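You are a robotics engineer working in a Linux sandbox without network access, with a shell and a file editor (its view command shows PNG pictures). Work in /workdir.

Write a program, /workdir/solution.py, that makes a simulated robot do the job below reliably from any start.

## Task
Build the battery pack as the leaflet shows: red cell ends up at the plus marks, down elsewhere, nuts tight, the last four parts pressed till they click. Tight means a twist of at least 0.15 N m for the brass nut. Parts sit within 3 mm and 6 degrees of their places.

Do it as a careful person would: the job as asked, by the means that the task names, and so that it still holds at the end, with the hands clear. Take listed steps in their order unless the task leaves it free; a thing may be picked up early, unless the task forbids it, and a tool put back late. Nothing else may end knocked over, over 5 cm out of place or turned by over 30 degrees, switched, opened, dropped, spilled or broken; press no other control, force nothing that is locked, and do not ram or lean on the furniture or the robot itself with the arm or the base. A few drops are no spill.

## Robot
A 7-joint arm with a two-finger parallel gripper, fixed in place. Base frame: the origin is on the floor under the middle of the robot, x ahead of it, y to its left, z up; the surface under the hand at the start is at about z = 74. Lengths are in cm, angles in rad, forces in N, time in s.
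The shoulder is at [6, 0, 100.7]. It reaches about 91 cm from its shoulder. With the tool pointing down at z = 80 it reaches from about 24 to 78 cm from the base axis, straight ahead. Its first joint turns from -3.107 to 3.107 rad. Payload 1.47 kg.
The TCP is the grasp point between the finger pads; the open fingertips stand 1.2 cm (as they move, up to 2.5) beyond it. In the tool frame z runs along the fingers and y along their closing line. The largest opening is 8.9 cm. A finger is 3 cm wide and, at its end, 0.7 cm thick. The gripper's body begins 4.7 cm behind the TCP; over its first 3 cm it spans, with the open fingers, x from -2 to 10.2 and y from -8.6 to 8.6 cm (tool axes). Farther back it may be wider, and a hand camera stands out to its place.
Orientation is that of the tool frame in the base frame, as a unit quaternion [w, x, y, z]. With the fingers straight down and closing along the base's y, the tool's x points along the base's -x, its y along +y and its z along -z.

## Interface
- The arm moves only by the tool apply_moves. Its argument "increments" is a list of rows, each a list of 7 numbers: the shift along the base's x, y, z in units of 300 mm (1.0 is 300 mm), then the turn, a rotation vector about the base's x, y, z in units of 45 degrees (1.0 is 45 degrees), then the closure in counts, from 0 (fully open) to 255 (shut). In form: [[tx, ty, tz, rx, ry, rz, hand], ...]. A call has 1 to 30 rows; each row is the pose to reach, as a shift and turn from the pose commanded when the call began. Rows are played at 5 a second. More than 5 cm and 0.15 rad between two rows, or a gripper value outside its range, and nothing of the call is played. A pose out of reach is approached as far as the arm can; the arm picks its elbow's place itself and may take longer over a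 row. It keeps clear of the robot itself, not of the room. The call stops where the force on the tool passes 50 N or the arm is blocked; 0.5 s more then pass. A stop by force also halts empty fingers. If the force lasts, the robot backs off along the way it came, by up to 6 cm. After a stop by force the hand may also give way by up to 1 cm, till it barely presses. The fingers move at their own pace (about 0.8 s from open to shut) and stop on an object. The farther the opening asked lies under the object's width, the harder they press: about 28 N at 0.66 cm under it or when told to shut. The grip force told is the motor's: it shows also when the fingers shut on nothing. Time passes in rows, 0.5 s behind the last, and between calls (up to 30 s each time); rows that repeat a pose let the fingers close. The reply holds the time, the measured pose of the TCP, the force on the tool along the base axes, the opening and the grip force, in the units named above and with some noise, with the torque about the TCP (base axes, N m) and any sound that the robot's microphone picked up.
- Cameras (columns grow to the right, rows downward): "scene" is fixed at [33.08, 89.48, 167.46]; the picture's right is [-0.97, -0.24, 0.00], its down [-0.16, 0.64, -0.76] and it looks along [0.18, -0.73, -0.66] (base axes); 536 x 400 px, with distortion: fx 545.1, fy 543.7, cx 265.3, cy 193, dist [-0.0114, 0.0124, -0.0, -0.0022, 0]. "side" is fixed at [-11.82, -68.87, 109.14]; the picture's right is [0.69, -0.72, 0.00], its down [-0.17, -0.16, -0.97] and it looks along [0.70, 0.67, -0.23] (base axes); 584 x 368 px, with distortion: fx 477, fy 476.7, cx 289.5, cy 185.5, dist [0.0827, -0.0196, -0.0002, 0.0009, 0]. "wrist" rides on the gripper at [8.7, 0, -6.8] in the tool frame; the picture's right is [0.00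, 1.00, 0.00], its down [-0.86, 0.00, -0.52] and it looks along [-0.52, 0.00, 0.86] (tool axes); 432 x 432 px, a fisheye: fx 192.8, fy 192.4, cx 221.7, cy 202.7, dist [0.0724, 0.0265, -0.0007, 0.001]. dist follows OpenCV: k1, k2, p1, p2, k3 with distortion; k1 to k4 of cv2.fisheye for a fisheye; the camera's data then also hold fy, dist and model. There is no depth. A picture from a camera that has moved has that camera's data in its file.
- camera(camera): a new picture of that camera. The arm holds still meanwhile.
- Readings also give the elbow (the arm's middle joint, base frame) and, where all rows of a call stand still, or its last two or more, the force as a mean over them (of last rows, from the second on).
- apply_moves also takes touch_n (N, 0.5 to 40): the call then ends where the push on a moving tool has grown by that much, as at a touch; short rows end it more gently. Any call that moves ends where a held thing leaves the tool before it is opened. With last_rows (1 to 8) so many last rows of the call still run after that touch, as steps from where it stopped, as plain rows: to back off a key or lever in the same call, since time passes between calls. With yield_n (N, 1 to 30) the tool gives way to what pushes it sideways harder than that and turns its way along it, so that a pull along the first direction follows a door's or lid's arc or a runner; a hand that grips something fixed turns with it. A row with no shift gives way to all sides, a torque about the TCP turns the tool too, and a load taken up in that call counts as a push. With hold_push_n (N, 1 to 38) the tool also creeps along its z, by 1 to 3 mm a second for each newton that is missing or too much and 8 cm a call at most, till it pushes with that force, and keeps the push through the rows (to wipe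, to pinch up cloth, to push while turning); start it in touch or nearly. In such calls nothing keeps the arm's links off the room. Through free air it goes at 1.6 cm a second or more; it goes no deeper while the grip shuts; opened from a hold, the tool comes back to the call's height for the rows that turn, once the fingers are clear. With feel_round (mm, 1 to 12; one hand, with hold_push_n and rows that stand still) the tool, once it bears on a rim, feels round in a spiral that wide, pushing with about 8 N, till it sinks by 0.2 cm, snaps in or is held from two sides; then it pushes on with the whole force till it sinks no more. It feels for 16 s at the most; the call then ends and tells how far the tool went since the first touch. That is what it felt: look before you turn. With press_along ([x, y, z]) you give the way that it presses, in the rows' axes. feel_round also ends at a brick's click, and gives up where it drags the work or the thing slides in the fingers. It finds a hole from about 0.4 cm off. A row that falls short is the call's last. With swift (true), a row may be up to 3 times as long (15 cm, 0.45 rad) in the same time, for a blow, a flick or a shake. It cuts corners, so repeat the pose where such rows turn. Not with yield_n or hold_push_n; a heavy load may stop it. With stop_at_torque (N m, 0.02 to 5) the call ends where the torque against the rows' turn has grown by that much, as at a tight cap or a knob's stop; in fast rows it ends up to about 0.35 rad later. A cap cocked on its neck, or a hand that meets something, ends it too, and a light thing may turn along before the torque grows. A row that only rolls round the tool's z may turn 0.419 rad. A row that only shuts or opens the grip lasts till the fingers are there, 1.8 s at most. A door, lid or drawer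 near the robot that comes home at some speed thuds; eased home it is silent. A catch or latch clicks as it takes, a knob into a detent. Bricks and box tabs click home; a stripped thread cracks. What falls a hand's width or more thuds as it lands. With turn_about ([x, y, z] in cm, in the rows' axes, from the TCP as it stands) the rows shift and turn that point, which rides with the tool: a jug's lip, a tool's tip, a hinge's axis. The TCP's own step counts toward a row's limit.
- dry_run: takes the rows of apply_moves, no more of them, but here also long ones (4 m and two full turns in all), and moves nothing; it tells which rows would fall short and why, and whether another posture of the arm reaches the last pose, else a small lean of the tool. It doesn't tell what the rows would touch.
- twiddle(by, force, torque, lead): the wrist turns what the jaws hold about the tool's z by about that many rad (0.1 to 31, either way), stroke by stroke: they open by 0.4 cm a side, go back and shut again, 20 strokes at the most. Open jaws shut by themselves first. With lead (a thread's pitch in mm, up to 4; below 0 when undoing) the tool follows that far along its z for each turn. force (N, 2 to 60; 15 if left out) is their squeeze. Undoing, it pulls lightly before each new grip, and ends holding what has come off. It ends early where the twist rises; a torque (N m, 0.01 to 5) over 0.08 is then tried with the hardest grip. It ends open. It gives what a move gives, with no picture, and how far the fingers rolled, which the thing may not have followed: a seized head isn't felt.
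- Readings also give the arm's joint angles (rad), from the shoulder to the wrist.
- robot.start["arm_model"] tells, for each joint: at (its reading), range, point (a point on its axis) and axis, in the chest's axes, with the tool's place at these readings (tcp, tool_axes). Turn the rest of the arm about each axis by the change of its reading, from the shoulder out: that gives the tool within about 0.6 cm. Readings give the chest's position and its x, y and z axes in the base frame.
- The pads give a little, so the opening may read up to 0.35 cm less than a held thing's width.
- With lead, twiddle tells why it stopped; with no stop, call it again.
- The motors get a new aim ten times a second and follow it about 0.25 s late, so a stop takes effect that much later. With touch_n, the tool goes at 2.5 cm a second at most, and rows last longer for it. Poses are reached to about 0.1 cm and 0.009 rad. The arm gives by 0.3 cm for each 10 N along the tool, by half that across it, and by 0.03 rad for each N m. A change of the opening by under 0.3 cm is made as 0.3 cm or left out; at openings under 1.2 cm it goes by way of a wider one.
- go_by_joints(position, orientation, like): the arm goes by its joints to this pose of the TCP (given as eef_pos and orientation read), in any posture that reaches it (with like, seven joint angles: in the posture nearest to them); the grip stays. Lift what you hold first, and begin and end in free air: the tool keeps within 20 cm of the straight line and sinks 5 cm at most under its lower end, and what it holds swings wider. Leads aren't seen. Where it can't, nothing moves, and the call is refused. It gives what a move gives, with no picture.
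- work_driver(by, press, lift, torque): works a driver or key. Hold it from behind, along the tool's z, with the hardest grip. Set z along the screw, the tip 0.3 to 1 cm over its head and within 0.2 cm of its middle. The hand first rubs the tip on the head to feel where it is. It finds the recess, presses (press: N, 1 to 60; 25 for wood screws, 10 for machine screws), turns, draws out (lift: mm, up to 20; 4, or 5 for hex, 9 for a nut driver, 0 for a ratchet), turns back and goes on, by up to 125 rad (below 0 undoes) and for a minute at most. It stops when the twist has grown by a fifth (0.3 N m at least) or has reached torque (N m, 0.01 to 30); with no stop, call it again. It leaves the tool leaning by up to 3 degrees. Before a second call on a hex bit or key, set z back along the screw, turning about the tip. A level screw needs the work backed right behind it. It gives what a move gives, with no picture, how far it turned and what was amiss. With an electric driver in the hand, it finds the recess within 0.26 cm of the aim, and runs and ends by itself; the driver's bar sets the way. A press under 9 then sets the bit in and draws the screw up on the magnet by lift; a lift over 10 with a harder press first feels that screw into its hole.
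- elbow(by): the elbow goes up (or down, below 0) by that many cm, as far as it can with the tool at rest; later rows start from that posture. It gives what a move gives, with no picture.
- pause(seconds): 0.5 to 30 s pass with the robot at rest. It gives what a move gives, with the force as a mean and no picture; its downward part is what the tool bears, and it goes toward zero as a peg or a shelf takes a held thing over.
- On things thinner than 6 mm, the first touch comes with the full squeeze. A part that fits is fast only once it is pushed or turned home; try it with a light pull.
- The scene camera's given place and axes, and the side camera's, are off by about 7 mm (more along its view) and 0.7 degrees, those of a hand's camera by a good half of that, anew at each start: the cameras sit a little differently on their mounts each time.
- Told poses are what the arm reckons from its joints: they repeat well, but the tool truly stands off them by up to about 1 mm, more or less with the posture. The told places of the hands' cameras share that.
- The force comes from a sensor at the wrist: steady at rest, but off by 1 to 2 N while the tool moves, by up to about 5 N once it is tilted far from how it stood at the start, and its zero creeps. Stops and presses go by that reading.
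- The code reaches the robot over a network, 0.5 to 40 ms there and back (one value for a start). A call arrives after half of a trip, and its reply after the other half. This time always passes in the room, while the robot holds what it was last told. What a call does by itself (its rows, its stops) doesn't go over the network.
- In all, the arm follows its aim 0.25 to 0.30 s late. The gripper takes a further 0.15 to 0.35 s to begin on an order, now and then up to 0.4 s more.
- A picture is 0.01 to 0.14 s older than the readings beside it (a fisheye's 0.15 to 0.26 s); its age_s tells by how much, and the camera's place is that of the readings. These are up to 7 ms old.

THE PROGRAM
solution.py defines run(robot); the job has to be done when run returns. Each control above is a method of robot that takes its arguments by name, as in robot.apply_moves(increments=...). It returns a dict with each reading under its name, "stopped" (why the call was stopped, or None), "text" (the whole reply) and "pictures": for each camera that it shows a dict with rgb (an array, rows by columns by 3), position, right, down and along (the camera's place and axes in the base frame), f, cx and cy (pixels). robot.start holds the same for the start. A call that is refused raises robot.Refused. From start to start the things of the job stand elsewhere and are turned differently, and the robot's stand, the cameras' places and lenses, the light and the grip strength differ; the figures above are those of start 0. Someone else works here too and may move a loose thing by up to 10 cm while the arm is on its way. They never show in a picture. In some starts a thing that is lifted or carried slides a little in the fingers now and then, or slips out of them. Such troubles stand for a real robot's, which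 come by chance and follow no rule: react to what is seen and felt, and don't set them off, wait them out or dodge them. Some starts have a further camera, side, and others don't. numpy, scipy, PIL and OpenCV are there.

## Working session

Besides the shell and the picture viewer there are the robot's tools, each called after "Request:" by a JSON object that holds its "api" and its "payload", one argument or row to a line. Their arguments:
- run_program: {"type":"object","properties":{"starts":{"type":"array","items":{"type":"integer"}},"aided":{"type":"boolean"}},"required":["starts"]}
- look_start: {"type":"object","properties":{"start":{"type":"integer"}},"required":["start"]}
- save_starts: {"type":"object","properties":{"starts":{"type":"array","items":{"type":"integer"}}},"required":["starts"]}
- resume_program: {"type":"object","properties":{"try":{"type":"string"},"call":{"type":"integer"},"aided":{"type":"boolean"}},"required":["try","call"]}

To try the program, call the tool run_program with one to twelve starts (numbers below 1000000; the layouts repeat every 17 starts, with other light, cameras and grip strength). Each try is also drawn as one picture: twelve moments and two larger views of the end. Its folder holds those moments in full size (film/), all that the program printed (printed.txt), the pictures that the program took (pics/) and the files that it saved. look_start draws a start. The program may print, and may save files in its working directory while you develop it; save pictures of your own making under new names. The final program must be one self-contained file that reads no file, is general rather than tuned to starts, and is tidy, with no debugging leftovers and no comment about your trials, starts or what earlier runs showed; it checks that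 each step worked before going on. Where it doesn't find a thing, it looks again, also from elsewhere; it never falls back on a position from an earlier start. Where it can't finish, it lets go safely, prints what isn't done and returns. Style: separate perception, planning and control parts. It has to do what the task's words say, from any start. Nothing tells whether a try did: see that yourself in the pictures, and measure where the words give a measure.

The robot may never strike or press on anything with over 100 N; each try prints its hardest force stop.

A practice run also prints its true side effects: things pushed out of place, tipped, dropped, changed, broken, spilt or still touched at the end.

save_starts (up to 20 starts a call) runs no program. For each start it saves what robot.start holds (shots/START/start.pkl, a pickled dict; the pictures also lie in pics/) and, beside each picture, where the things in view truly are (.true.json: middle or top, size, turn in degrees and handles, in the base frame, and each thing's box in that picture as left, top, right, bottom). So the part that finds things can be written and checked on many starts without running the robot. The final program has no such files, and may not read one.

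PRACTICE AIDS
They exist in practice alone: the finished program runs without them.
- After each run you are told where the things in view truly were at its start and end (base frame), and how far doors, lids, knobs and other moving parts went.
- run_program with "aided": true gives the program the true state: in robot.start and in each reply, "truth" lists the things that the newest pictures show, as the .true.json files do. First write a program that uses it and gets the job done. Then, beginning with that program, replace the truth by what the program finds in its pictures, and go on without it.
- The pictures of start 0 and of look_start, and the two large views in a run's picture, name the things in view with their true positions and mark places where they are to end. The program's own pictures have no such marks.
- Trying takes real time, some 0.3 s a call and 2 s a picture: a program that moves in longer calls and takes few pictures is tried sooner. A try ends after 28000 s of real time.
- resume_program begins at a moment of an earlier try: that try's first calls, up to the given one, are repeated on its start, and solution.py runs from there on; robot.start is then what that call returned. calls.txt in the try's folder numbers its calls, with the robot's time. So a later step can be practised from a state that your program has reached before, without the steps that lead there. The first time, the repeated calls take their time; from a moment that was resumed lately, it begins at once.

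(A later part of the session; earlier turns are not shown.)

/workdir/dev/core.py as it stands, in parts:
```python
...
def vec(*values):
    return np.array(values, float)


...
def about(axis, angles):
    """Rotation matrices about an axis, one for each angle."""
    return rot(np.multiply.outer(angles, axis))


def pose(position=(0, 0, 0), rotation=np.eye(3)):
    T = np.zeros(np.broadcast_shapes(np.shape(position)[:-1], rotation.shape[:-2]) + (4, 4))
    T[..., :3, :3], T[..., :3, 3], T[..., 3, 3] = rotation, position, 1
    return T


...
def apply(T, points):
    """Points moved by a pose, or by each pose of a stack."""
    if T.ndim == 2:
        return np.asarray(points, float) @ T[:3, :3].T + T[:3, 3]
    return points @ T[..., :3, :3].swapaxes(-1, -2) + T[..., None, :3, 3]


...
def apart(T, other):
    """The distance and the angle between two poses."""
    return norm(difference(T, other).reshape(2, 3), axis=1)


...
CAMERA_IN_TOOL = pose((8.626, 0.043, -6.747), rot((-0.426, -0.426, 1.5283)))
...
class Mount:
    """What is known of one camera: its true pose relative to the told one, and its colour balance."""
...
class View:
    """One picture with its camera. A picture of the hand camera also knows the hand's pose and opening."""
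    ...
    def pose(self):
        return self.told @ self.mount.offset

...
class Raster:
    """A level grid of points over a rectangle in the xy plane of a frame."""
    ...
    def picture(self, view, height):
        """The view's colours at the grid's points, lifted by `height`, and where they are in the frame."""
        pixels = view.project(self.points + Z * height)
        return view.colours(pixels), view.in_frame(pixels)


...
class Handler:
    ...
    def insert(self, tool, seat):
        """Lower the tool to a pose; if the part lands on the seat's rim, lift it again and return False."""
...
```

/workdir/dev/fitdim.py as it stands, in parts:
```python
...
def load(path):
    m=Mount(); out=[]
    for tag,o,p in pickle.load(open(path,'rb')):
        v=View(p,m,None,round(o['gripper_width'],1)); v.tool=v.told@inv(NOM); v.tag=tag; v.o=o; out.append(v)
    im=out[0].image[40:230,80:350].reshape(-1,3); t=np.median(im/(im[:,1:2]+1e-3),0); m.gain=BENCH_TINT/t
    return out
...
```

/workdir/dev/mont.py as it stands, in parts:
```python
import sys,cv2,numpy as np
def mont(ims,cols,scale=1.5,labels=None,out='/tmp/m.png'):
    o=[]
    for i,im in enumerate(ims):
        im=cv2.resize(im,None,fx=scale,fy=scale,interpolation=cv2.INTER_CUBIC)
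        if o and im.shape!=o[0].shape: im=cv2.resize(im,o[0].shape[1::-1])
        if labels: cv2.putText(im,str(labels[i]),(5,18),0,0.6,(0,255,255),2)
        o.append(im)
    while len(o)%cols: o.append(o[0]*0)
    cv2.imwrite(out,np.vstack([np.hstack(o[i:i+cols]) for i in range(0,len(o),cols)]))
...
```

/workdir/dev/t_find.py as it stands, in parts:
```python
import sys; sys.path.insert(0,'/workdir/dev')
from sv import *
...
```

Request:
{"api": "run_program", "payload": {
  "starts": [174,175,176,177,178,179,180,181,182,183],
  "aided": false
}}

```text
start 174: the program ran to its end; ended at 2249 s after 1055 calls; force stops 0; side effects: none; picture: runs/055_start174/film.png
truly, at the start (base frame, cm): battery cell middle [38.9, 35.4, 77.2], turned 83.0 degrees; battery cell middle [59.0, 30.2, 77.8], turned 90.0 degrees; battery cell middle [63.4, 30.2, 77.8], turned 90.0 degrees; battery cell middle [58.9, 34.6, 77.8], turned 90.0 degrees; battery cell middle [59.3, 43.5, 77.2], turned 53.0 degrees; battery cell middle [72.2, 30.2, 77.8], turned 90.0 degrees; battery cell middle [72.1, 34.6, 77.8], turned 90.0 degrees; battery cell middle [37.3, 19.5, 77.2], turned -90.0 degrees; battery cell middle [67.8, 30.2, 77.8], turned 90.0 degrees; battery cell middle [63.3, 34.6, 77.8], turned 90.0 degrees; contact plate middle [71.6, -0.7, 76.1], turned 172.0 degrees; brass nut middle [70.1, 24.4, 74.7], turned 137.0 degrees; brass nut middle [72.2, 18.7, 74.7], turned 96.0 degrees; circuit board middle [71.5, 17.0, 75.8], turned -1.0 degrees; pack case middle [50.9, -19.2, 77.0], turned 40.0 degrees; blade fuse middle [47.0, 18.9, 74.4], turned -117.0 degrees
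truly, at the end (base frame, cm): battery cell middle [56.3, 13.1, 78.5], turned 53.0 degrees; battery cell middle [58.8, 15.4, 78.5], turned 147.0 degrees; battery cell middle [58.9, 17.8, 78.5], turned -12.0 degrees; battery cell middle [56.2, 15.4, 78.5], turned 71.0 degrees; battery cell middle [56.3, 8.4, 78.5], turned -45.0 degrees; battery cell middle [56.3, 17.8, 78.5], turned 78.0 degrees; battery cell middle [56.3, 10.7, 78.5], turned 84.0 degrees; battery cell middle [58.8, 13.1, 78.5], turned -33.0 degrees; battery cell middle [58.8, 10.7, 78.5], turned 145.0 degrees; battery cell middle [58.9, 8.4, 78.5], turned 148.0 degrees; contact plate middle [57.6, 13.1, 82.6], turned -90.0 degrees; brass nut middle [57.6, 6.4, 83.1], turned -142.0 degrees; circuit board middle [57.6, 13.1, 83.3], turned -90.0 degrees; pack case middle [57.6, 13.0, 81.0], turned -90.0 degrees; blade fuse middle [57.6, 18.0, 86.4], turned 90.0 degrees; terminal guard middle [57.5, 11.8, 85.5], turned -90.0 degrees
While placing the right nut: the nut has moved
The battery pack is built.

start 175: the program ran to its end; ended at 2020 s after 938 calls; force stops 0; side effects: none; picture: runs/055_start175/film.png
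truly, at the start (base frame, cm): battery cell middle [44.1, 7.9, 77.2], turned -36.0 degrees; battery cell middle [56.7, 17.3, 77.8], turned 90.0 degrees; battery cell middle [62.5, 13.4, 77.2], turned -63.0 degrees; battery cell middle [56.7, 21.7, 77.8], turned 90.0 degrees; battery cell middle [66.0, 32.9, 77.2], turned 137.0 degrees; battery cell middle [74.0, 10.0, 77.2], turned -164.0 degrees; battery cell middle [69.9, 21.7, 77.8], turned 90.0 degrees; battery cell middle [48.9, 6.1, 77.2], turned 81.0 degrees; battery cell middle [65.5, 17.3, 77.8], turned 90.0 degrees; battery cell middle [61.1, 21.7, 77.8], turned 90.0 degrees; contact plate middle [47.4, -6.4, 75.3], turned -114.0 degrees; brass nut middle [68.3, 8.0, 74.7], turned 113.0 degrees; brass nut middle [68.6, -11.5, 74.7], turned 96.0 degrees; circuit board middle [80.7, -30.7, 75.0], turned 46.0 degrees; pack case middle [44.0, -22.3, 77.0], turned 9.0 degrees; blade fuse middle [74.7, -14.2, 74.4], turned 82.0 degrees
truly, at the end (base frame, cm): battery cell middle [58.9, -6.7, 78.5], turned -19.0 degrees; battery cell middle [58.9, 0.3, 78.5], turned 147.0 degrees; battery cell middle [58.9, -2.0, 78.5], turned -166.0 degrees; battery cell middle [56.3, 0.3, 78.5], turned 80.0 degrees; battery cell middle [56.3, -6.7, 78.5], turned 65.0 degrees; battery cell middle [56.3, 2.7, 78.5], turned -154.0 degrees; battery cell middle [56.3, -4.4, 78.5], turned 51.0 degrees; battery cell middle [58.9, 2.7, 78.5], turned 6.0 degrees; battery cell middle [58.9, -4.4, 78.5], turned -12.0 degrees; battery cell middle [56.3, -2.0, 78.5], turned 80.0 degrees; contact plate middle [57.6, -2.0, 82.6], turned 90.0 degrees; brass nut middle [57.6, 4.6, 83.1], turned -2.0 degrees; brass nut middle [57.6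, -8.6, 83.1], turned 119.0 degrees; circuit board middle [57.6, -2.0, 83.3], turned 90.0 degrees; pack case middle [57.6, -2.0, 81.0], turned -90.0 degrees; blade fuse middle [57.6, 2.9, 86.4], turned -90.0 degrees
The battery pack is built.

start 176: the program ran to its end; ended at 2352 s after 1147 calls; force stops 0; side effects: none; picture: runs/055_start176/film.png
truly, at the start (base frame, cm): battery cell middle [38.1, 7.3, 77.2], turned -162.0 degrees; battery cell middle [57.6, 12.5, 77.8], turned 94.0 degrees; battery cell middle [63.7, 9.6, 77.2], turned 88.0 degrees; battery cell middle [57.2, 16.9, 77.8], turned 94.0 degrees; battery cell middle [77.9, 23.8, 77.2], turned -147.0 degrees; battery cell middle [70.7, 13.5, 77.8], turned 94.0 degrees; battery cell middle [70.4, 17.9, 77.8], turned 94.0 degrees; battery cell middle [37.4, -4.6, 77.2], turned 104.0 degrees; battery cell middle [66.4, 13.2, 77.8], turned 94.0 degrees; battery cell middle [61.1, 20.5, 77.2], turned -7.0 degrees; contact plate middle [69.7, -23.3, 75.7], turned 145.0 degrees; brass nut middle [66.1, 4.8, 74.7], turned 52.0 degrees; brass nut middle [65.1, -0.7, 74.7], turned 104.0 degrees; circuit board middle [72.1, -11.7, 76.1], turned 173.0 degrees; pack case middle [39.9, -23.5, 77.0], turned -102.0 degrees; blade fuse middle [43.9, -0.5, 74.4], turned -127.0 degrees
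truly, at the end (base frame, cm): battery cell middle [58.9, -11.7, 78.5], turned 168.0 degrees; battery cell middle [59.0, -4.7, 78.5], turned 34.0 degrees; battery cell middle [58.9, -2.3, 78.5], turned 18.0 degrees; battery cell middle [56.3, -4.6, 78.5], turned 79.0 degrees; battery cell middle [56.3, -11.7, 78.5], turned -50.0 degrees; battery cell middle [56.3, -2.3, 78.5], turned 94.0 degrees; battery cell middle [56.3, -9.3, 78.5], turned 61.0 degrees; battery cell middle [58.9, -7.0, 78.5], turned -157.0 degrees; battery cell middle [58.9, -9.4, 78.5], turned -12.0 degrees; battery cell middle [56.3, -7.0, 78.5], turned -126.0 degrees; contact plate middle [57.6, -7.0, 82.6], turned 90.0 degrees; brass nut middle [57.6, -13.6, 83.1], turned -15.0 degrees; brass nut middle [57.6, -0.4, 83.1], turned 26.0 degrees; circuit board middle [57.6, -7.0, 83.3], turned 90.0 degrees; pack case middle [57.6, -7.0, 81.0], turned -90.0 degrees; blade fuse middle [57.6, -1.9, 86.4], turned -90.0 degrees
While placing cell 5 of the back row: stopped in row 4: the held thing left the tool; the commanded pose is now the measured one
While placing cell 3 of the front row: stopped in row 5: the held thing left the tool; the commanded pose is now the measured one
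While placing the case: stopped in row 10: the held thing left the tool; the commanded pose is now the measured one
The battery pack is built.

start 177: the program ran to its end; ended at 2051 s after 962 calls; force stops 0; side effects: none; picture: runs/055_start177/film.png
truly, at the start (base frame, cm): battery cell middle [42.1, 41.6, 77.2], turned -94.0 degrees; battery cell middle [56.7, 32.3, 77.8], turned 90.0 degrees; battery cell middle [73.8, 24.7, 77.2], turned -55.0 degrees; battery cell middle [56.7, 36.7, 77.8], turned 90.0 degrees; battery cell middle [54.2, 43.1, 77.2], turned -136.0 degrees; battery cell middle [68.3, 26.0, 77.2], turned -41.0 degrees; battery cell middle [69.9, 36.7, 77.8], turned 90.0 degrees; battery cell middle [41.8, 26.4, 77.2], turned 162.0 degrees; battery cell middle [65.5, 32.3, 77.8], turned 90.0 degrees; battery cell middle [69.0, 42.5, 77.2], turned 13.0 degrees; contact plate middle [59.9, -16.5, 75.2], turned 71.0 degrees; brass nut middle [60.3, 26.4, 74.7], turned -106.0 degrees; brass nut middle [64.9, 17.9, 74.7], turned -177.0 degrees; circuit board middle [74.1, -20.7, 75.8], turned 29.0 degrees; pack case middle [45.5, -8.3, 77.0], turned 86.0 degrees; blade fuse middle [76.0, 4.5, 74.4], turned 36.0 degrees
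truly, at the end (base frame, cm): battery cell middle [56.3, 8.3, 78.5], turned 163.0 degrees; battery cell middle [58.9, 15.4, 78.5], turned 146.0 degrees; battery cell middle [58.8, 13.0, 78.5], turned 14.0 degrees; battery cell middle [56.3, 15.4, 78.5], turned 72.0 degrees; battery cell middle [56.3, 17.8, 78.5], turned -175.0 degrees; battery cell middle [58.9, 17.7, 78.5], turned -130.0 degrees; battery cell middle [56.3, 10.7, 78.5], turned 87.0 degrees; battery cell middle [58.8, 8.4, 78.5], turned -169.0 degrees; battery cell middle [58.8, 10.7, 78.5], turned 145.0 degrees; battery cell middle [56.3, 13.0, 78.5], turned 20.0 degrees; contact plate middle [57.6, 13.1, 82.6], turned 90.0 degrees; brass nut middle [57.6, 6.4, 83.1], turned 140.0 degrees; brass nut middle [57.6, 19.6, 83.1], turned 100.0 degrees; circuit board middle [57.6, 13.1, 83.3], turned 90.0 degrees; pack case middle [57.6, 13.0, 81.0], turned -90.0 degrees; blade fuse middle [57.6, 18.0, 86.4], turned 90.0 degrees
While placing the contact plate: the plate has moved
The battery pack is built.

start 178: the program ran to its end; ended at 1937 s after 898 calls; force stops 0; side effects: none; picture: runs/055_start178/film.png
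truly, at the start (base frame, cm): battery cell middle [45.1, 36.2, 77.2], turned -128.0 degrees; battery cell middle [56.7, 32.3, 77.8], turned 90.0 degrees; battery cell middle [61.1, 32.3, 77.8], turned 90.0 degrees; battery cell middle [56.7, 36.7, 77.8], turned 90.0 degrees; battery cell middle [73.1, 43.0, 77.2], turned -19.0 degrees; battery cell middle [67.5, 22.9, 77.2], turned -159.0 degrees; battery cell middle [69.9, 36.7, 77.8], turned 90.0 degrees; battery cell middle [42.3, 28.8, 77.2], turned -137.0 degrees; battery cell middle [65.5, 32.3, 77.8], turned 90.0 degrees; battery cell middle [61.1, 36.7, 77.8], turned 90.0 degrees; contact plate middle [65.3, 7.9, 75.7], turned -90.0 degrees; brass nut middle [72.1, 25.9, 74.7], turned -16.0 degrees; brass nut middle [76.7, 19.1, 74.7], turned 139.0 degrees; circuit board middle [72.8, -1.7, 75.0], turned -93.0 degrees; pack case middle [52.7, -14.2, 79.0], turned -93.0 degrees; blade fuse middle [50.9, 6.3, 74.8], turned -66.0 degrees
truly, at the end (base frame, cm): battery cell middle [56.3, 13.1, 78.5], turned -159.0 degrees; battery cell middle [58.9, 15.4, 78.5], turned 147.0 degrees; battery cell middle [58.9, 13.1, 78.5], turned 148.0 degrees; battery cell middle [56.3, 15.4, 78.5], turned 68.0 degrees; battery cell middle [56.3, 8.3, 78.5], turned 63.0 degrees; battery cell middle [58.9, 17.7, 78.5], turned 118.0 degrees; battery cell middle [56.3, 10.7, 78.5], turned 87.0 degrees; battery cell middle [58.9, 8.4, 78.5], turned -93.0 degrees; battery cell middle [58.9, 10.7, 78.5], turned 145.0 degrees; battery cell middle [56.3, 17.7, 78.5], turned 94.0 degrees; contact plate middle [57.7, 13.0, 82.6], turned -90.0 degrees; brass nut middle [57.6, 19.6, 83.1], turned -163.0 degrees; brass nut middle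 [57.6, 6.4, 83.1], turned 176.0 degrees; circuit board middle [57.7, 13.0, 83.3], turned -90.0 degrees; pack case middle [57.6, 13.0, 81.0], turned -90.0 degrees; blade fuse middle [57.6, 18.0, 86.4], turned 90.0 degrees
The battery pack is built.

start 179: the program ran to its end; ended at 2107 s after 974 calls; force stops 0; side effects: none; picture: runs/055_start179/film.png
truly, at the start (base frame, cm): battery cell middle [45.7, 21.5, 77.2], turned -137.0 degrees; battery cell middle [59.6, 13.4, 77.8], turned 83.0 degrees; battery cell middle [71.6, 2.8, 77.2], turned -56.0 degrees; battery cell middle [60.1, 17.8, 77.8], turned 83.0 degrees; battery cell middle [68.8, 16.7, 77.8], turned 83.0 degrees; battery cell middle [72.7, 11.8, 77.8], turned 83.0 degrees; battery cell middle [73.2, 16.2, 77.8], turned 83.0 degrees; battery cell middle [49.1, 12.1, 77.2], turned -106.0 degrees; battery cell middle [68.3, 12.4, 77.8], turned 83.0 degrees; battery cell middle [64.5, 17.3, 77.8], turned 83.0 degrees; contact plate middle [54.6, -29.4, 75.8], turned 73.0 degrees; brass nut middle [66.9, 6.0, 74.7], turned 23.0 degrees; brass nut middle [76.6, 1.3, 74.7], turned 78.0 degrees; circuit board middle [64.9, -41.1, 76.2], turned -129.0 degrees; pack case middle [46.9, -7.6, 77.0], turned 112.0 degrees; blade fuse middle [80.2, -24.8, 74.4], turned -140.0 degrees
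truly, at the end (base frame, cm): battery cell middle [61.3, -11.6, 78.5], turned 131.0 degrees; battery cell middle [63.8, -9.3, 78.5], turned -79.0 degrees; battery cell middle [63.8, -2.3, 78.5], turned -116.0 degrees; battery cell middle [61.2, -4.6, 78.5], turned 79.0 degrees; battery cell middle [61.3, -7.0, 78.5], turned 61.0 degrees; battery cell middle [63.8, -7.0, 78.5], turned 33.0 degrees; battery cell middle [61.2, -9.3, 78.5], turned 66.0 degrees; battery cell middle [63.9, -11.7, 78.5], turned -61.0 degrees; battery cell middle [63.8, -4.6, 78.5], turned 18.0 degrees; battery cell middle [61.3, -2.2, 78.5], turned 69.0 degrees; contact plate middle [62.6, -7.0, 82.6], turned 90.0 degrees; brass nut middle [62.6, -0.3, 83.1], turned -140.0 degrees; brass nut middle [62.6, -13.5, 83.1], turned 69.0 degrees; circuit board middle [62.6, -7.0, 83.3], turned -90.0 degrees; pack case middle [62.6, -6.9, 81.0], turned -90.0 degrees; blade fuse middle [62.6, -2.0, 86.4], turned 90.0 degrees
The battery pack is built.

start 180: the program ran to its end; ended at 2157 s after 1006 calls; force stops 0; side effects: none; picture: runs/055_start180/film.png
truly, at the start (base frame, cm): battery cell middle [46.5, 39.3, 77.2], turned -118.0 degrees; battery cell middle [56.4, 23.9, 77.8], turned 90.0 degrees; battery cell middle [60.8, 23.9, 77.8], turned 90.0 degrees; battery cell middle [56.4, 28.3, 77.8], turned 90.0 degrees; battery cell middle [65.2, 28.3, 77.8], turned 90.0 degrees; battery cell middle [76.1, 35.3, 77.2], turned -117.0 degrees; battery cell middle [69.6, 28.3, 77.8], turned 90.0 degrees; battery cell middle [52.0, 24.0, 77.8], turned 90.0 degrees; battery cell middle [65.2, 23.9, 77.8], turned 90.0 degrees; battery cell middle [65.9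, 35.6, 77.2], turned -22.0 degrees; contact plate middle [61.0, -14.7, 76.4], turned 93.0 degrees; brass nut middle [77.7, 9.0, 74.7], turned 174.0 degrees; brass nut middle [66.7, 17.7, 74.7], turned 73.0 degrees; circuit board middle [68.3, -6.4, 75.2], turned 109.0 degrees; pack case middle [42.6, -3.8, 77.0], turned -77.0 degrees; blade fuse middle [76.6, 28.7, 74.4], turned -3.0 degrees
truly, at the end (base frame, cm): battery cell middle [56.3, 3.3, 78.5], turned 138.0 degrees; battery cell middle [58.8, 10.3, 78.5], turned 148.0 degrees; battery cell middle [58.8, 12.7, 78.5], turned -11.0 degrees; battery cell middle [56.2, 10.3, 78.5], turned 77.0 degrees; battery cell middle [58.8, 3.3, 78.5], turned 127.0 degrees; battery cell middle [56.2, 8.0, 78.5], turned -116.0 degrees; battery cell middle [56.2, 5.7, 78.5], turned 56.0 degrees; battery cell middle [58.8, 8.0, 78.5], turned 157.0 degrees; battery cell middle [58.8, 5.6, 78.5], turned 147.0 degrees; battery cell middle [56.2, 12.7, 78.5], turned -39.0 degrees; contact plate middle [57.6, 8.1, 82.6], turned -90.0 degrees; brass nut middle [57.6, 1.4, 83.1], turned -137.0 degrees; brass nut middle [57.5, 14.6, 83.1], turned -30.0 degrees; circuit board middle [57.6, 8.1, 83.3], turned -90.0 degrees; pack case middle [57.5, 8.0, 81.0], turned -90.0 degrees; blade fuse middle [57.5, 13.0, 86.4], turned -90.0 degrees
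While placing the contact plate: the plate has moved
The battery pack is built.

start 181: the program ran to its end; ended at 2045 s after 973 calls; force stops 0; side effects: none; picture: runs/055_start181/film.png
truly, at the start (base frame, cm): battery cell middle [44.5, 12.1, 77.2], turned -24.0 degrees; battery cell middle [56.7, 12.3, 77.8], turned 90.0 degrees; battery cell middle [61.1, 12.3, 77.8], turned 90.0 degrees; battery cell middle [56.7, 16.7, 77.8], turned 90.0 degrees; battery cell middle [55.0, 25.3, 77.2], turned -46.0 degrees; battery cell middle [78.9, -1.9, 77.2], turned -14.0 degrees; battery cell middle [69.9, 16.7, 77.8], turned 90.0 degrees; battery cell middle [44.9, 4.2, 77.2], turned -45.0 degrees; battery cell middle [65.5, 12.3, 77.8], turned 90.0 degrees; battery cell middle [59.4, 26.7, 77.2], turned -163.0 degrees; contact plate middle [63.8, -37.2, 76.2], turned 47.0 degrees; brass nut middle [70.9, 6.3, 74.7], turned -40.0 degrees; brass nut middle [64.3, 0.8, 74.7], turned -154.0 degrees; circuit board middle [73.1, -15.8, 74.6], turned -10.0 degrees; pack case middle [43.2, -25.0, 77.0], turned -137.0 degrees; blade fuse middle [68.3, 24.7, 74.4], turned -172.0 degrees
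truly, at the end (base frame, cm): battery cell middle [56.3, -2.2, 78.5], turned -15.0 degrees; battery cell middle [58.9, -4.6, 78.5], turned 146.0 degrees; battery cell middle [58.9, -6.9, 78.5], turned -13.0 degrees; battery cell middle [56.3, -4.6, 78.5], turned 74.0 degrees; battery cell middle [56.3, -6.9, 78.5], turned -95.0 degrees; battery cell middle [58.9, -11.7, 78.5], turned 47.0 degrees; battery cell middle [56.3, -9.3, 78.5], turned 65.0 degrees; battery cell middle [58.9, -2.2, 78.5], turned -122.0 degrees; battery cell middle [58.9, -9.3, 78.5], turned -11.0 degrees; battery cell middle [56.3, -11.7, 78.5], turned 108.0 degrees; contact plate middle [57.6, -6.9, 82.6], turned 90.0 degrees; brass nut middle [57.6, -13.6, 83.1], turned -170.0 degrees; brass nut middle [57.6, -0.4, 83.1], turned -129.0 degrees; circuit board middle [57.6, -6.9, 83.3], turned -90.0 degrees; pack case middle [57.6, -7.0, 81.0], turned -90.0 degrees; blade fuse middle [57.6, -1.9, 86.4], turned -90.0 degrees
The battery pack is built.

start 182: the program ran to its end; ended at 1853 s after 863 calls; force stops 1, the hardest at 50 N; side effects: none; picture: runs/055_start182/film.png
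truly, at the start (base frame, cm): battery cell middle [30.1, 13.3, 77.2], turned 171.0 degrees; battery cell middle [56.7, 17.3, 77.8], turned 90.0 degrees; battery cell middle [61.9, 10.8, 77.2], turned 66.0 degrees; battery cell middle [56.7, 21.7, 77.8], turned 90.0 degrees; battery cell middle [61.4, 26.1, 77.2], turned 79.0 degrees; battery cell middle [73.5, 4.7, 77.2], turned -81.0 degrees; battery cell middle [69.9, 21.7, 77.8], turned 90.0 degrees; battery cell middle [46.0, 0.5, 77.2], turned -141.0 degrees; battery cell middle [65.5, 17.3, 77.8], turned 90.0 degrees; battery cell middle [61.1, 21.7, 77.8], turned 90.0 degrees; contact plate middle [64.0, -19.9, 76.3], turned -99.0 degrees; brass nut middle [70.0, 9.1, 74.7], turned 82.0 degrees; brass nut middle [66.6, 0.6, 74.7], turned 73.0 degrees; circuit board middle [71.7, -24.0, 76.2], turned 77.0 degrees; pack case middle [53.1, -28.6, 79.0], turned -93.0 degrees; blade fuse middle [64.9, 36.1, 74.4], turned -46.0 degrees
truly, at the end (base frame, cm): battery cell middle [56.4, -6.7, 78.5], turned 117.0 degrees; battery cell middle [58.9, 0.3, 78.5], turned 144.0 degrees; battery cell middle [58.9, -2.1, 78.5], turned -33.0 degrees; battery cell middle [56.3, 0.3, 78.5], turned 69.0 degrees; battery cell middle [56.3, -2.0, 78.5], turned 56.0 degrees; battery cell middle [58.9, -6.7, 78.5], turned -19.0 degrees; battery cell middle [56.3, -4.4, 78.5], turned 62.0 degrees; battery cell middle [58.9, 2.7, 78.5], turned 151.0 degrees; battery cell middle [58.9, -4.3, 78.5], turned -20.0 degrees; battery cell middle [56.3, 2.7, 78.5], turned 80.0 degrees; contact plate middle [57.6, -2.0, 82.6], turned -90.0 degrees; brass nut middle [57.6, -8.6, 83.1], turned -26.0 degrees; brass nut middle [57.6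, 4.6, 83.1], turned 9.0 degrees; circuit board middle [57.6, -2.0, 83.3], turned 90.0 degrees; pack case middle [57.6, -2.0, 81.0], turned -90.0 degrees; blade fuse middle [57.6, 3.0, 86.4], turned -90.0 degrees
The battery pack is built.

start 183: the program ran to its end; ended at 2076 s after 949 calls; force stops 0; side effects: none; picture: runs/055_start183/film.png
truly, at the start (base frame, cm): battery cell middle [34.2, 30.8, 77.2], turned -72.0 degrees; battery cell middle [56.7, 32.3, 77.8], turned 90.0 degrees; battery cell middle [48.8, 23.1, 77.2], turned 118.0 degrees; battery cell middle [56.7, 36.7, 77.8], turned 90.0 degrees; battery cell middle [50.9, 45.9, 77.2], turned -28.0 degrees; battery cell middle [78.1, 22.6, 77.2], turned 95.0 degrees; battery cell middle [69.9, 36.7, 77.8], turned 90.0 degrees; battery cell middle [39.6, 20.6, 77.2], turned -51.0 degrees; battery cell middle [65.5, 32.3, 77.8], turned 90.0 degrees; battery cell middle [57.4, 41.5, 77.2], turned 64.0 degrees; contact plate middle [63.5, -16.2, 76.0], turned -126.0 degrees; brass nut middle [64.4, 11.6, 74.7], turned -105.0 degrees; brass nut middle [66.2, 24.3, 74.7], turned -1.0 degrees; circuit board middle [75.5, -1.7, 75.0], turned -21.0 degrees; pack case middle [43.7, 1.3, 77.0], turned 97.0 degrees; blade fuse middle [44.5, -17.1, 74.4], turned 137.0 degrees
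truly, at the end (base frame, cm): battery cell middle [56.3, 13.0, 78.5], turned -103.0 degrees; battery cell middle [58.8, 15.4, 78.5], turned 146.0 degrees; battery cell middle [58.8, 17.7, 78.5], turned 39.0 degrees; battery cell middle [56.3, 15.4, 78.5], turned 69.0 degrees; battery cell middle [56.2, 8.3, 78.5], turned -138.0 degrees; battery cell middle [58.8, 8.3, 78.5], turned 140.0 degrees; battery cell middle [56.2, 10.7, 78.5], turned 93.0 degrees; battery cell middle [58.8, 13.1, 78.5], turned 11.0 degrees; battery cell middle [58.8, 10.7, 78.5], turned 151.0 degrees; battery cell middle [56.2, 17.7, 78.5], turned 5.0 degrees; contact plate middle [57.6, 13.0, 82.6], turned -90.0 degrees; brass nut middle [57.5, 19.6, 83.1], turned -126.0 degrees; brass nut middle [57.6, 6.4, 83.1], turned -107.0 degrees; circuit board middle [57.6, 13.0, 83.3], turned 90.0 degrees; pack case middle [57.6, 13.0, 81.0], turned -90.0 degrees; blade fuse middle [57.5, 18.0, 86.4], turned 90.0 degrees
While placing the fuse: the fuse has moved
The battery pack is built.
```

```bash
cd /workdir; ls runs/055_start174 runs/055_start174/film; ls runs/055_start174/pics | wc -l; ls runs/055_start174/pics | tail -4; head -5 runs/055_start174/calls.txt | cut -c1-250; grep -n -i twiddle runs/055_start174/calls.txt | cut -c1-250; grep -n -i -E 'force|stopp' runs/055_start182/calls.txt | tail -8 | cut -c1-250
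```

```text
runs/055_start174:
calls.txt
film
film.png
pics
printed.txt
solution.py

runs/055_start174/film:
00_0s.png
01_48s.png
02_135s.png
03_215s.png
04_338s.png
05_524s.png
06_728s.png
07_959s.png
08_1253s.png
09_1545s.png
10_1902s.png
11_2249s.png
446
989_wrist.json
989_wrist.png
992_wrist.json
992_wrist.png
1 7.6 s apply_moves
2 9.0 s apply_moves
3 10.1 s pause
4 10.1 s camera
5 12.0 s apply_moves
553:553 1058.6 s twiddle
562:562 1128.4 s twiddle
637:637 1318.5 s twiddle
645:645 1389.0 s twiddle
663:663 1456.9 s twiddle
672:672 1508.7 s twiddle
680:680 1545.1 s twiddle
689:689 1566.5 s twiddle
695:695 1584.6 s twiddle
702:702 1603.5 s twiddle
```

View /workdir/runs/055_start174/film.png

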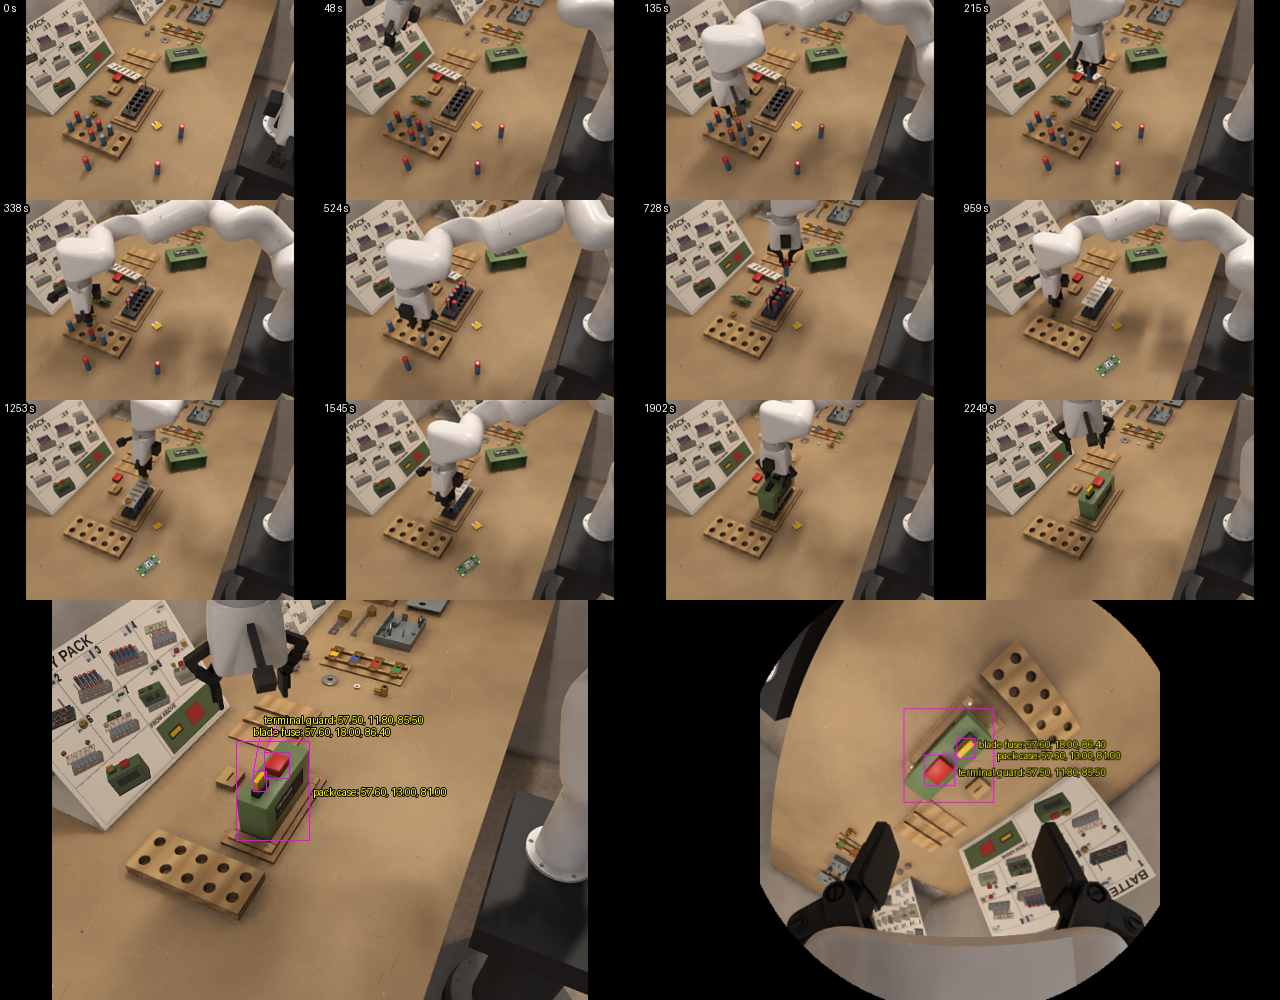

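```bash
cd /workdir && cat runs/055_start174/pics/992_wrist.json | head -c 700; echo; cat > dev/audit.py <<'E'
"""dev/audit.py try:x:y ... -> /tmp/m.png: rectified top views (cells, nuts+board, end) of tries of the clean program."""
import sys, json, glob, os, re
import numpy as np, cv2
sys.path.insert(0, '/workdir/dev')
from core import *
rows = []
for arg in sys.argv[1:]:
    name, x, y, *yaw = arg.split(':')
    c = vec(float(x), float(y), 74); d = f'/workdir/runs/{name}'
    H = pose(c, about(Z, np.radians(float(yaw[0])) if yaw else -np.pi / 2))
    calls = [l.split() for l in open(d + '/calls.txt')]
    tw = [int(l[0]) for l in calls if l[-1] == 'twiddle']
    pics = sorted((int(os.path.basename(p).split('_')[0]), p) for p in glob.glob(d + '/pics/*_wrist.json'))
    over = []
    for n, p in pics:
        j = json.load(open(p))
        cam = pose(j['position'], np.array([j['right'], j['down'], j['along']]).T)
        tool = cam @ inv(CAMERA_IN_TOOL)
        loc = apply(inv(H), tool[:3, 3])
        if abs(loc[0]) < 7.5 and abs(loc[1]) < 2: over.append((n, p, j, tool))
    def top(item, h):
        n, p, j, tool = item
        v = View({**j, 'rgb': cv2.imread(p.replace('.json', '.png'))[..., ::-1]}, Mount())
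        return Raster(H, (-10.5, 10.5), (-4.2, 4.2), 0.06).picture(v, h)[0][::-1].clip(0, 255).astype(np.uint8).copy()
    trip = [b for a, b, e in zip(over, over[1:], over[2:]) if norm(a[3][:3, 3] - b[3][:3, 3]) < 1 and norm(e[3][:3, 3] - b[3][:3, 3]) < 1
            and apart(a[3], b[3])[1] > 1.5 and apart(e[3], b[3])[1] > 1.5]
    def white(item):
        im = top(item, 8.4)[45:95, 70:280].astype(float)
        return (im.min(-1) > 90).mean()
    cells = [t for t in trip if t[0] < tw[0] and white(t) < 0.3][-1]
    board = [t for t in trip if t[0] > tw[-1] and white(t) > 0.15][-1]
    ims = [top(cells, 7.75), top(board, 9.5), top(trip[-1], 12.3)]
    for im, t in zip(ims, (cells, board, trip[-1])):
        cv2.putText(im, f'{name[-3:]} #{t[0]}', (2, 11), 0, 0.4, (255, 255, 0), 1)
    rows.append(np.hstack(ims))
cv2.imwrite('/tmp/m.png', np.vstack(rows)[..., ::-1])
E
python dev/audit.py 055_start174:57.6:13.05 055_start175:57.6:-2 055_start176:57.6:-7 055_start177:57.6:13.05 055_start178:57.6:13.05 055_start179:62.6:-7 055_start180:57.6:8 055_start181:57.6:-7 055_start182:57.6:-2 055_start183:57.6:13
```

```text
{"position": [52.25, 18.72, 99.32], "right": [0.7946, 0.6071, 0.0023], "down": [0.5183, -0.6803, 0.5181], "along": [0.3162, -0.4105, -0.8553], "f": 192.8, "cx": 221.7, "cy": 202.7, "fy": 192.4, "dist": [0.0724, 0.0265, -0.0007, 0.001], "model": "fisheye", "age_s": 0.17}
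```

View /tmp/m.png

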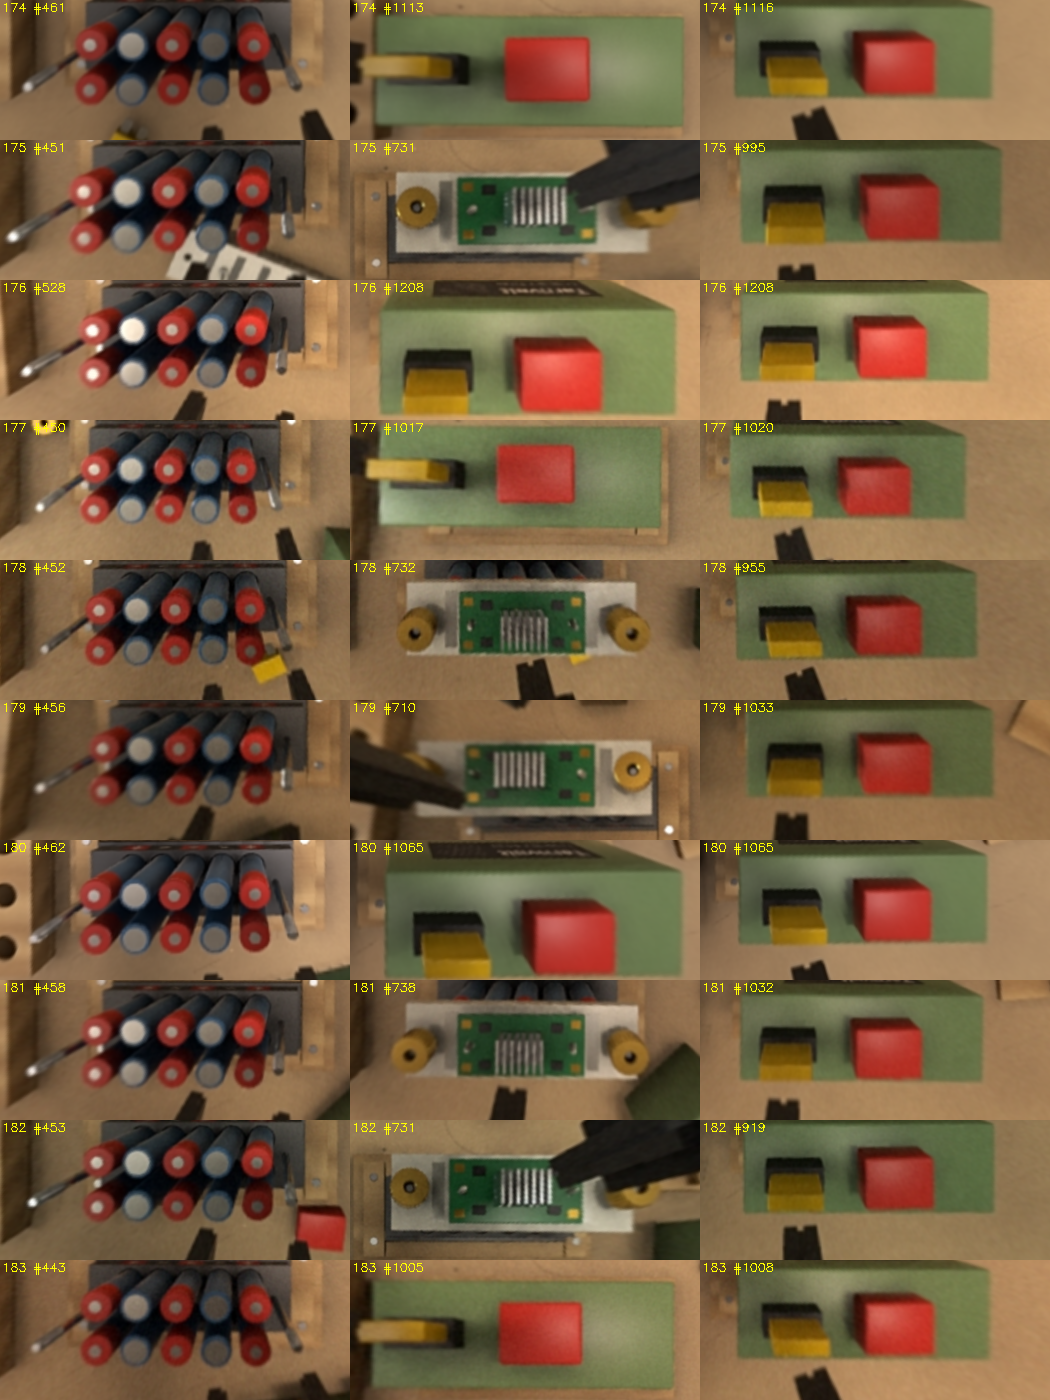

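```bash
cd /workdir && python - <<'E'
s=open('dev/audit.py').read()
s=s.replace("    board = [t for t in trip if t[0] > tw[-1] and white(t) > 0.15][-1]\n","""    def green(item):
        im = top(item, 9.5)[35:105, 40:310].astype(float)
        return (im[..., 1] > 1.04 * im[..., 0]).mean()
    board = [t for t in trip if t[0] > tw[-1] and green(t) < 0.42 and abs(t[3][:3, 0] @ H[:3, 1]) > 0.8][-1]
""")
open('dev/audit.py','w').write(s)
E
python dev/audit.py 055_start174:57.6:13.05 055_start175:57.6:-2 055_start176:57.6:-7 055_start177:57.6:13.05 055_start178:57.6:13.05 055_start179:62.6:-7 055_start180:57.6:8 055_start181:57.6:-7 055_start182:57.6:-2 055_start183:57.6:13 && python - <<'E'
import cv2,numpy as np
m=cv2.imread('/tmp/m.png')[:,350:700]
cv2.imwrite('/tmp/m2.png',cv2.resize(np.hstack([m[:700],m[700:]]),None,fx=1.3,fy=1.3,interpolation=cv2.INTER_CUBIC))
E
```

```text
(no output)
```

View /tmp/m2.png

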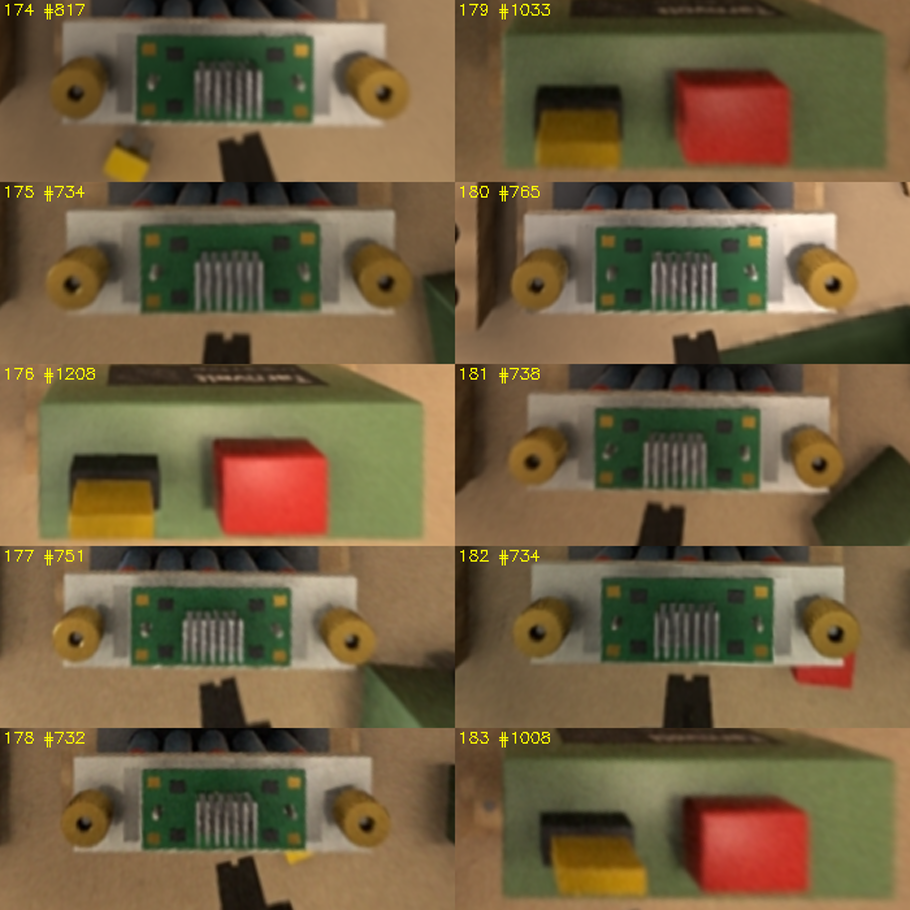

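```bash
cd /workdir && cmp solution.py dev/final_v1.py && echo same
```

```text
same
```

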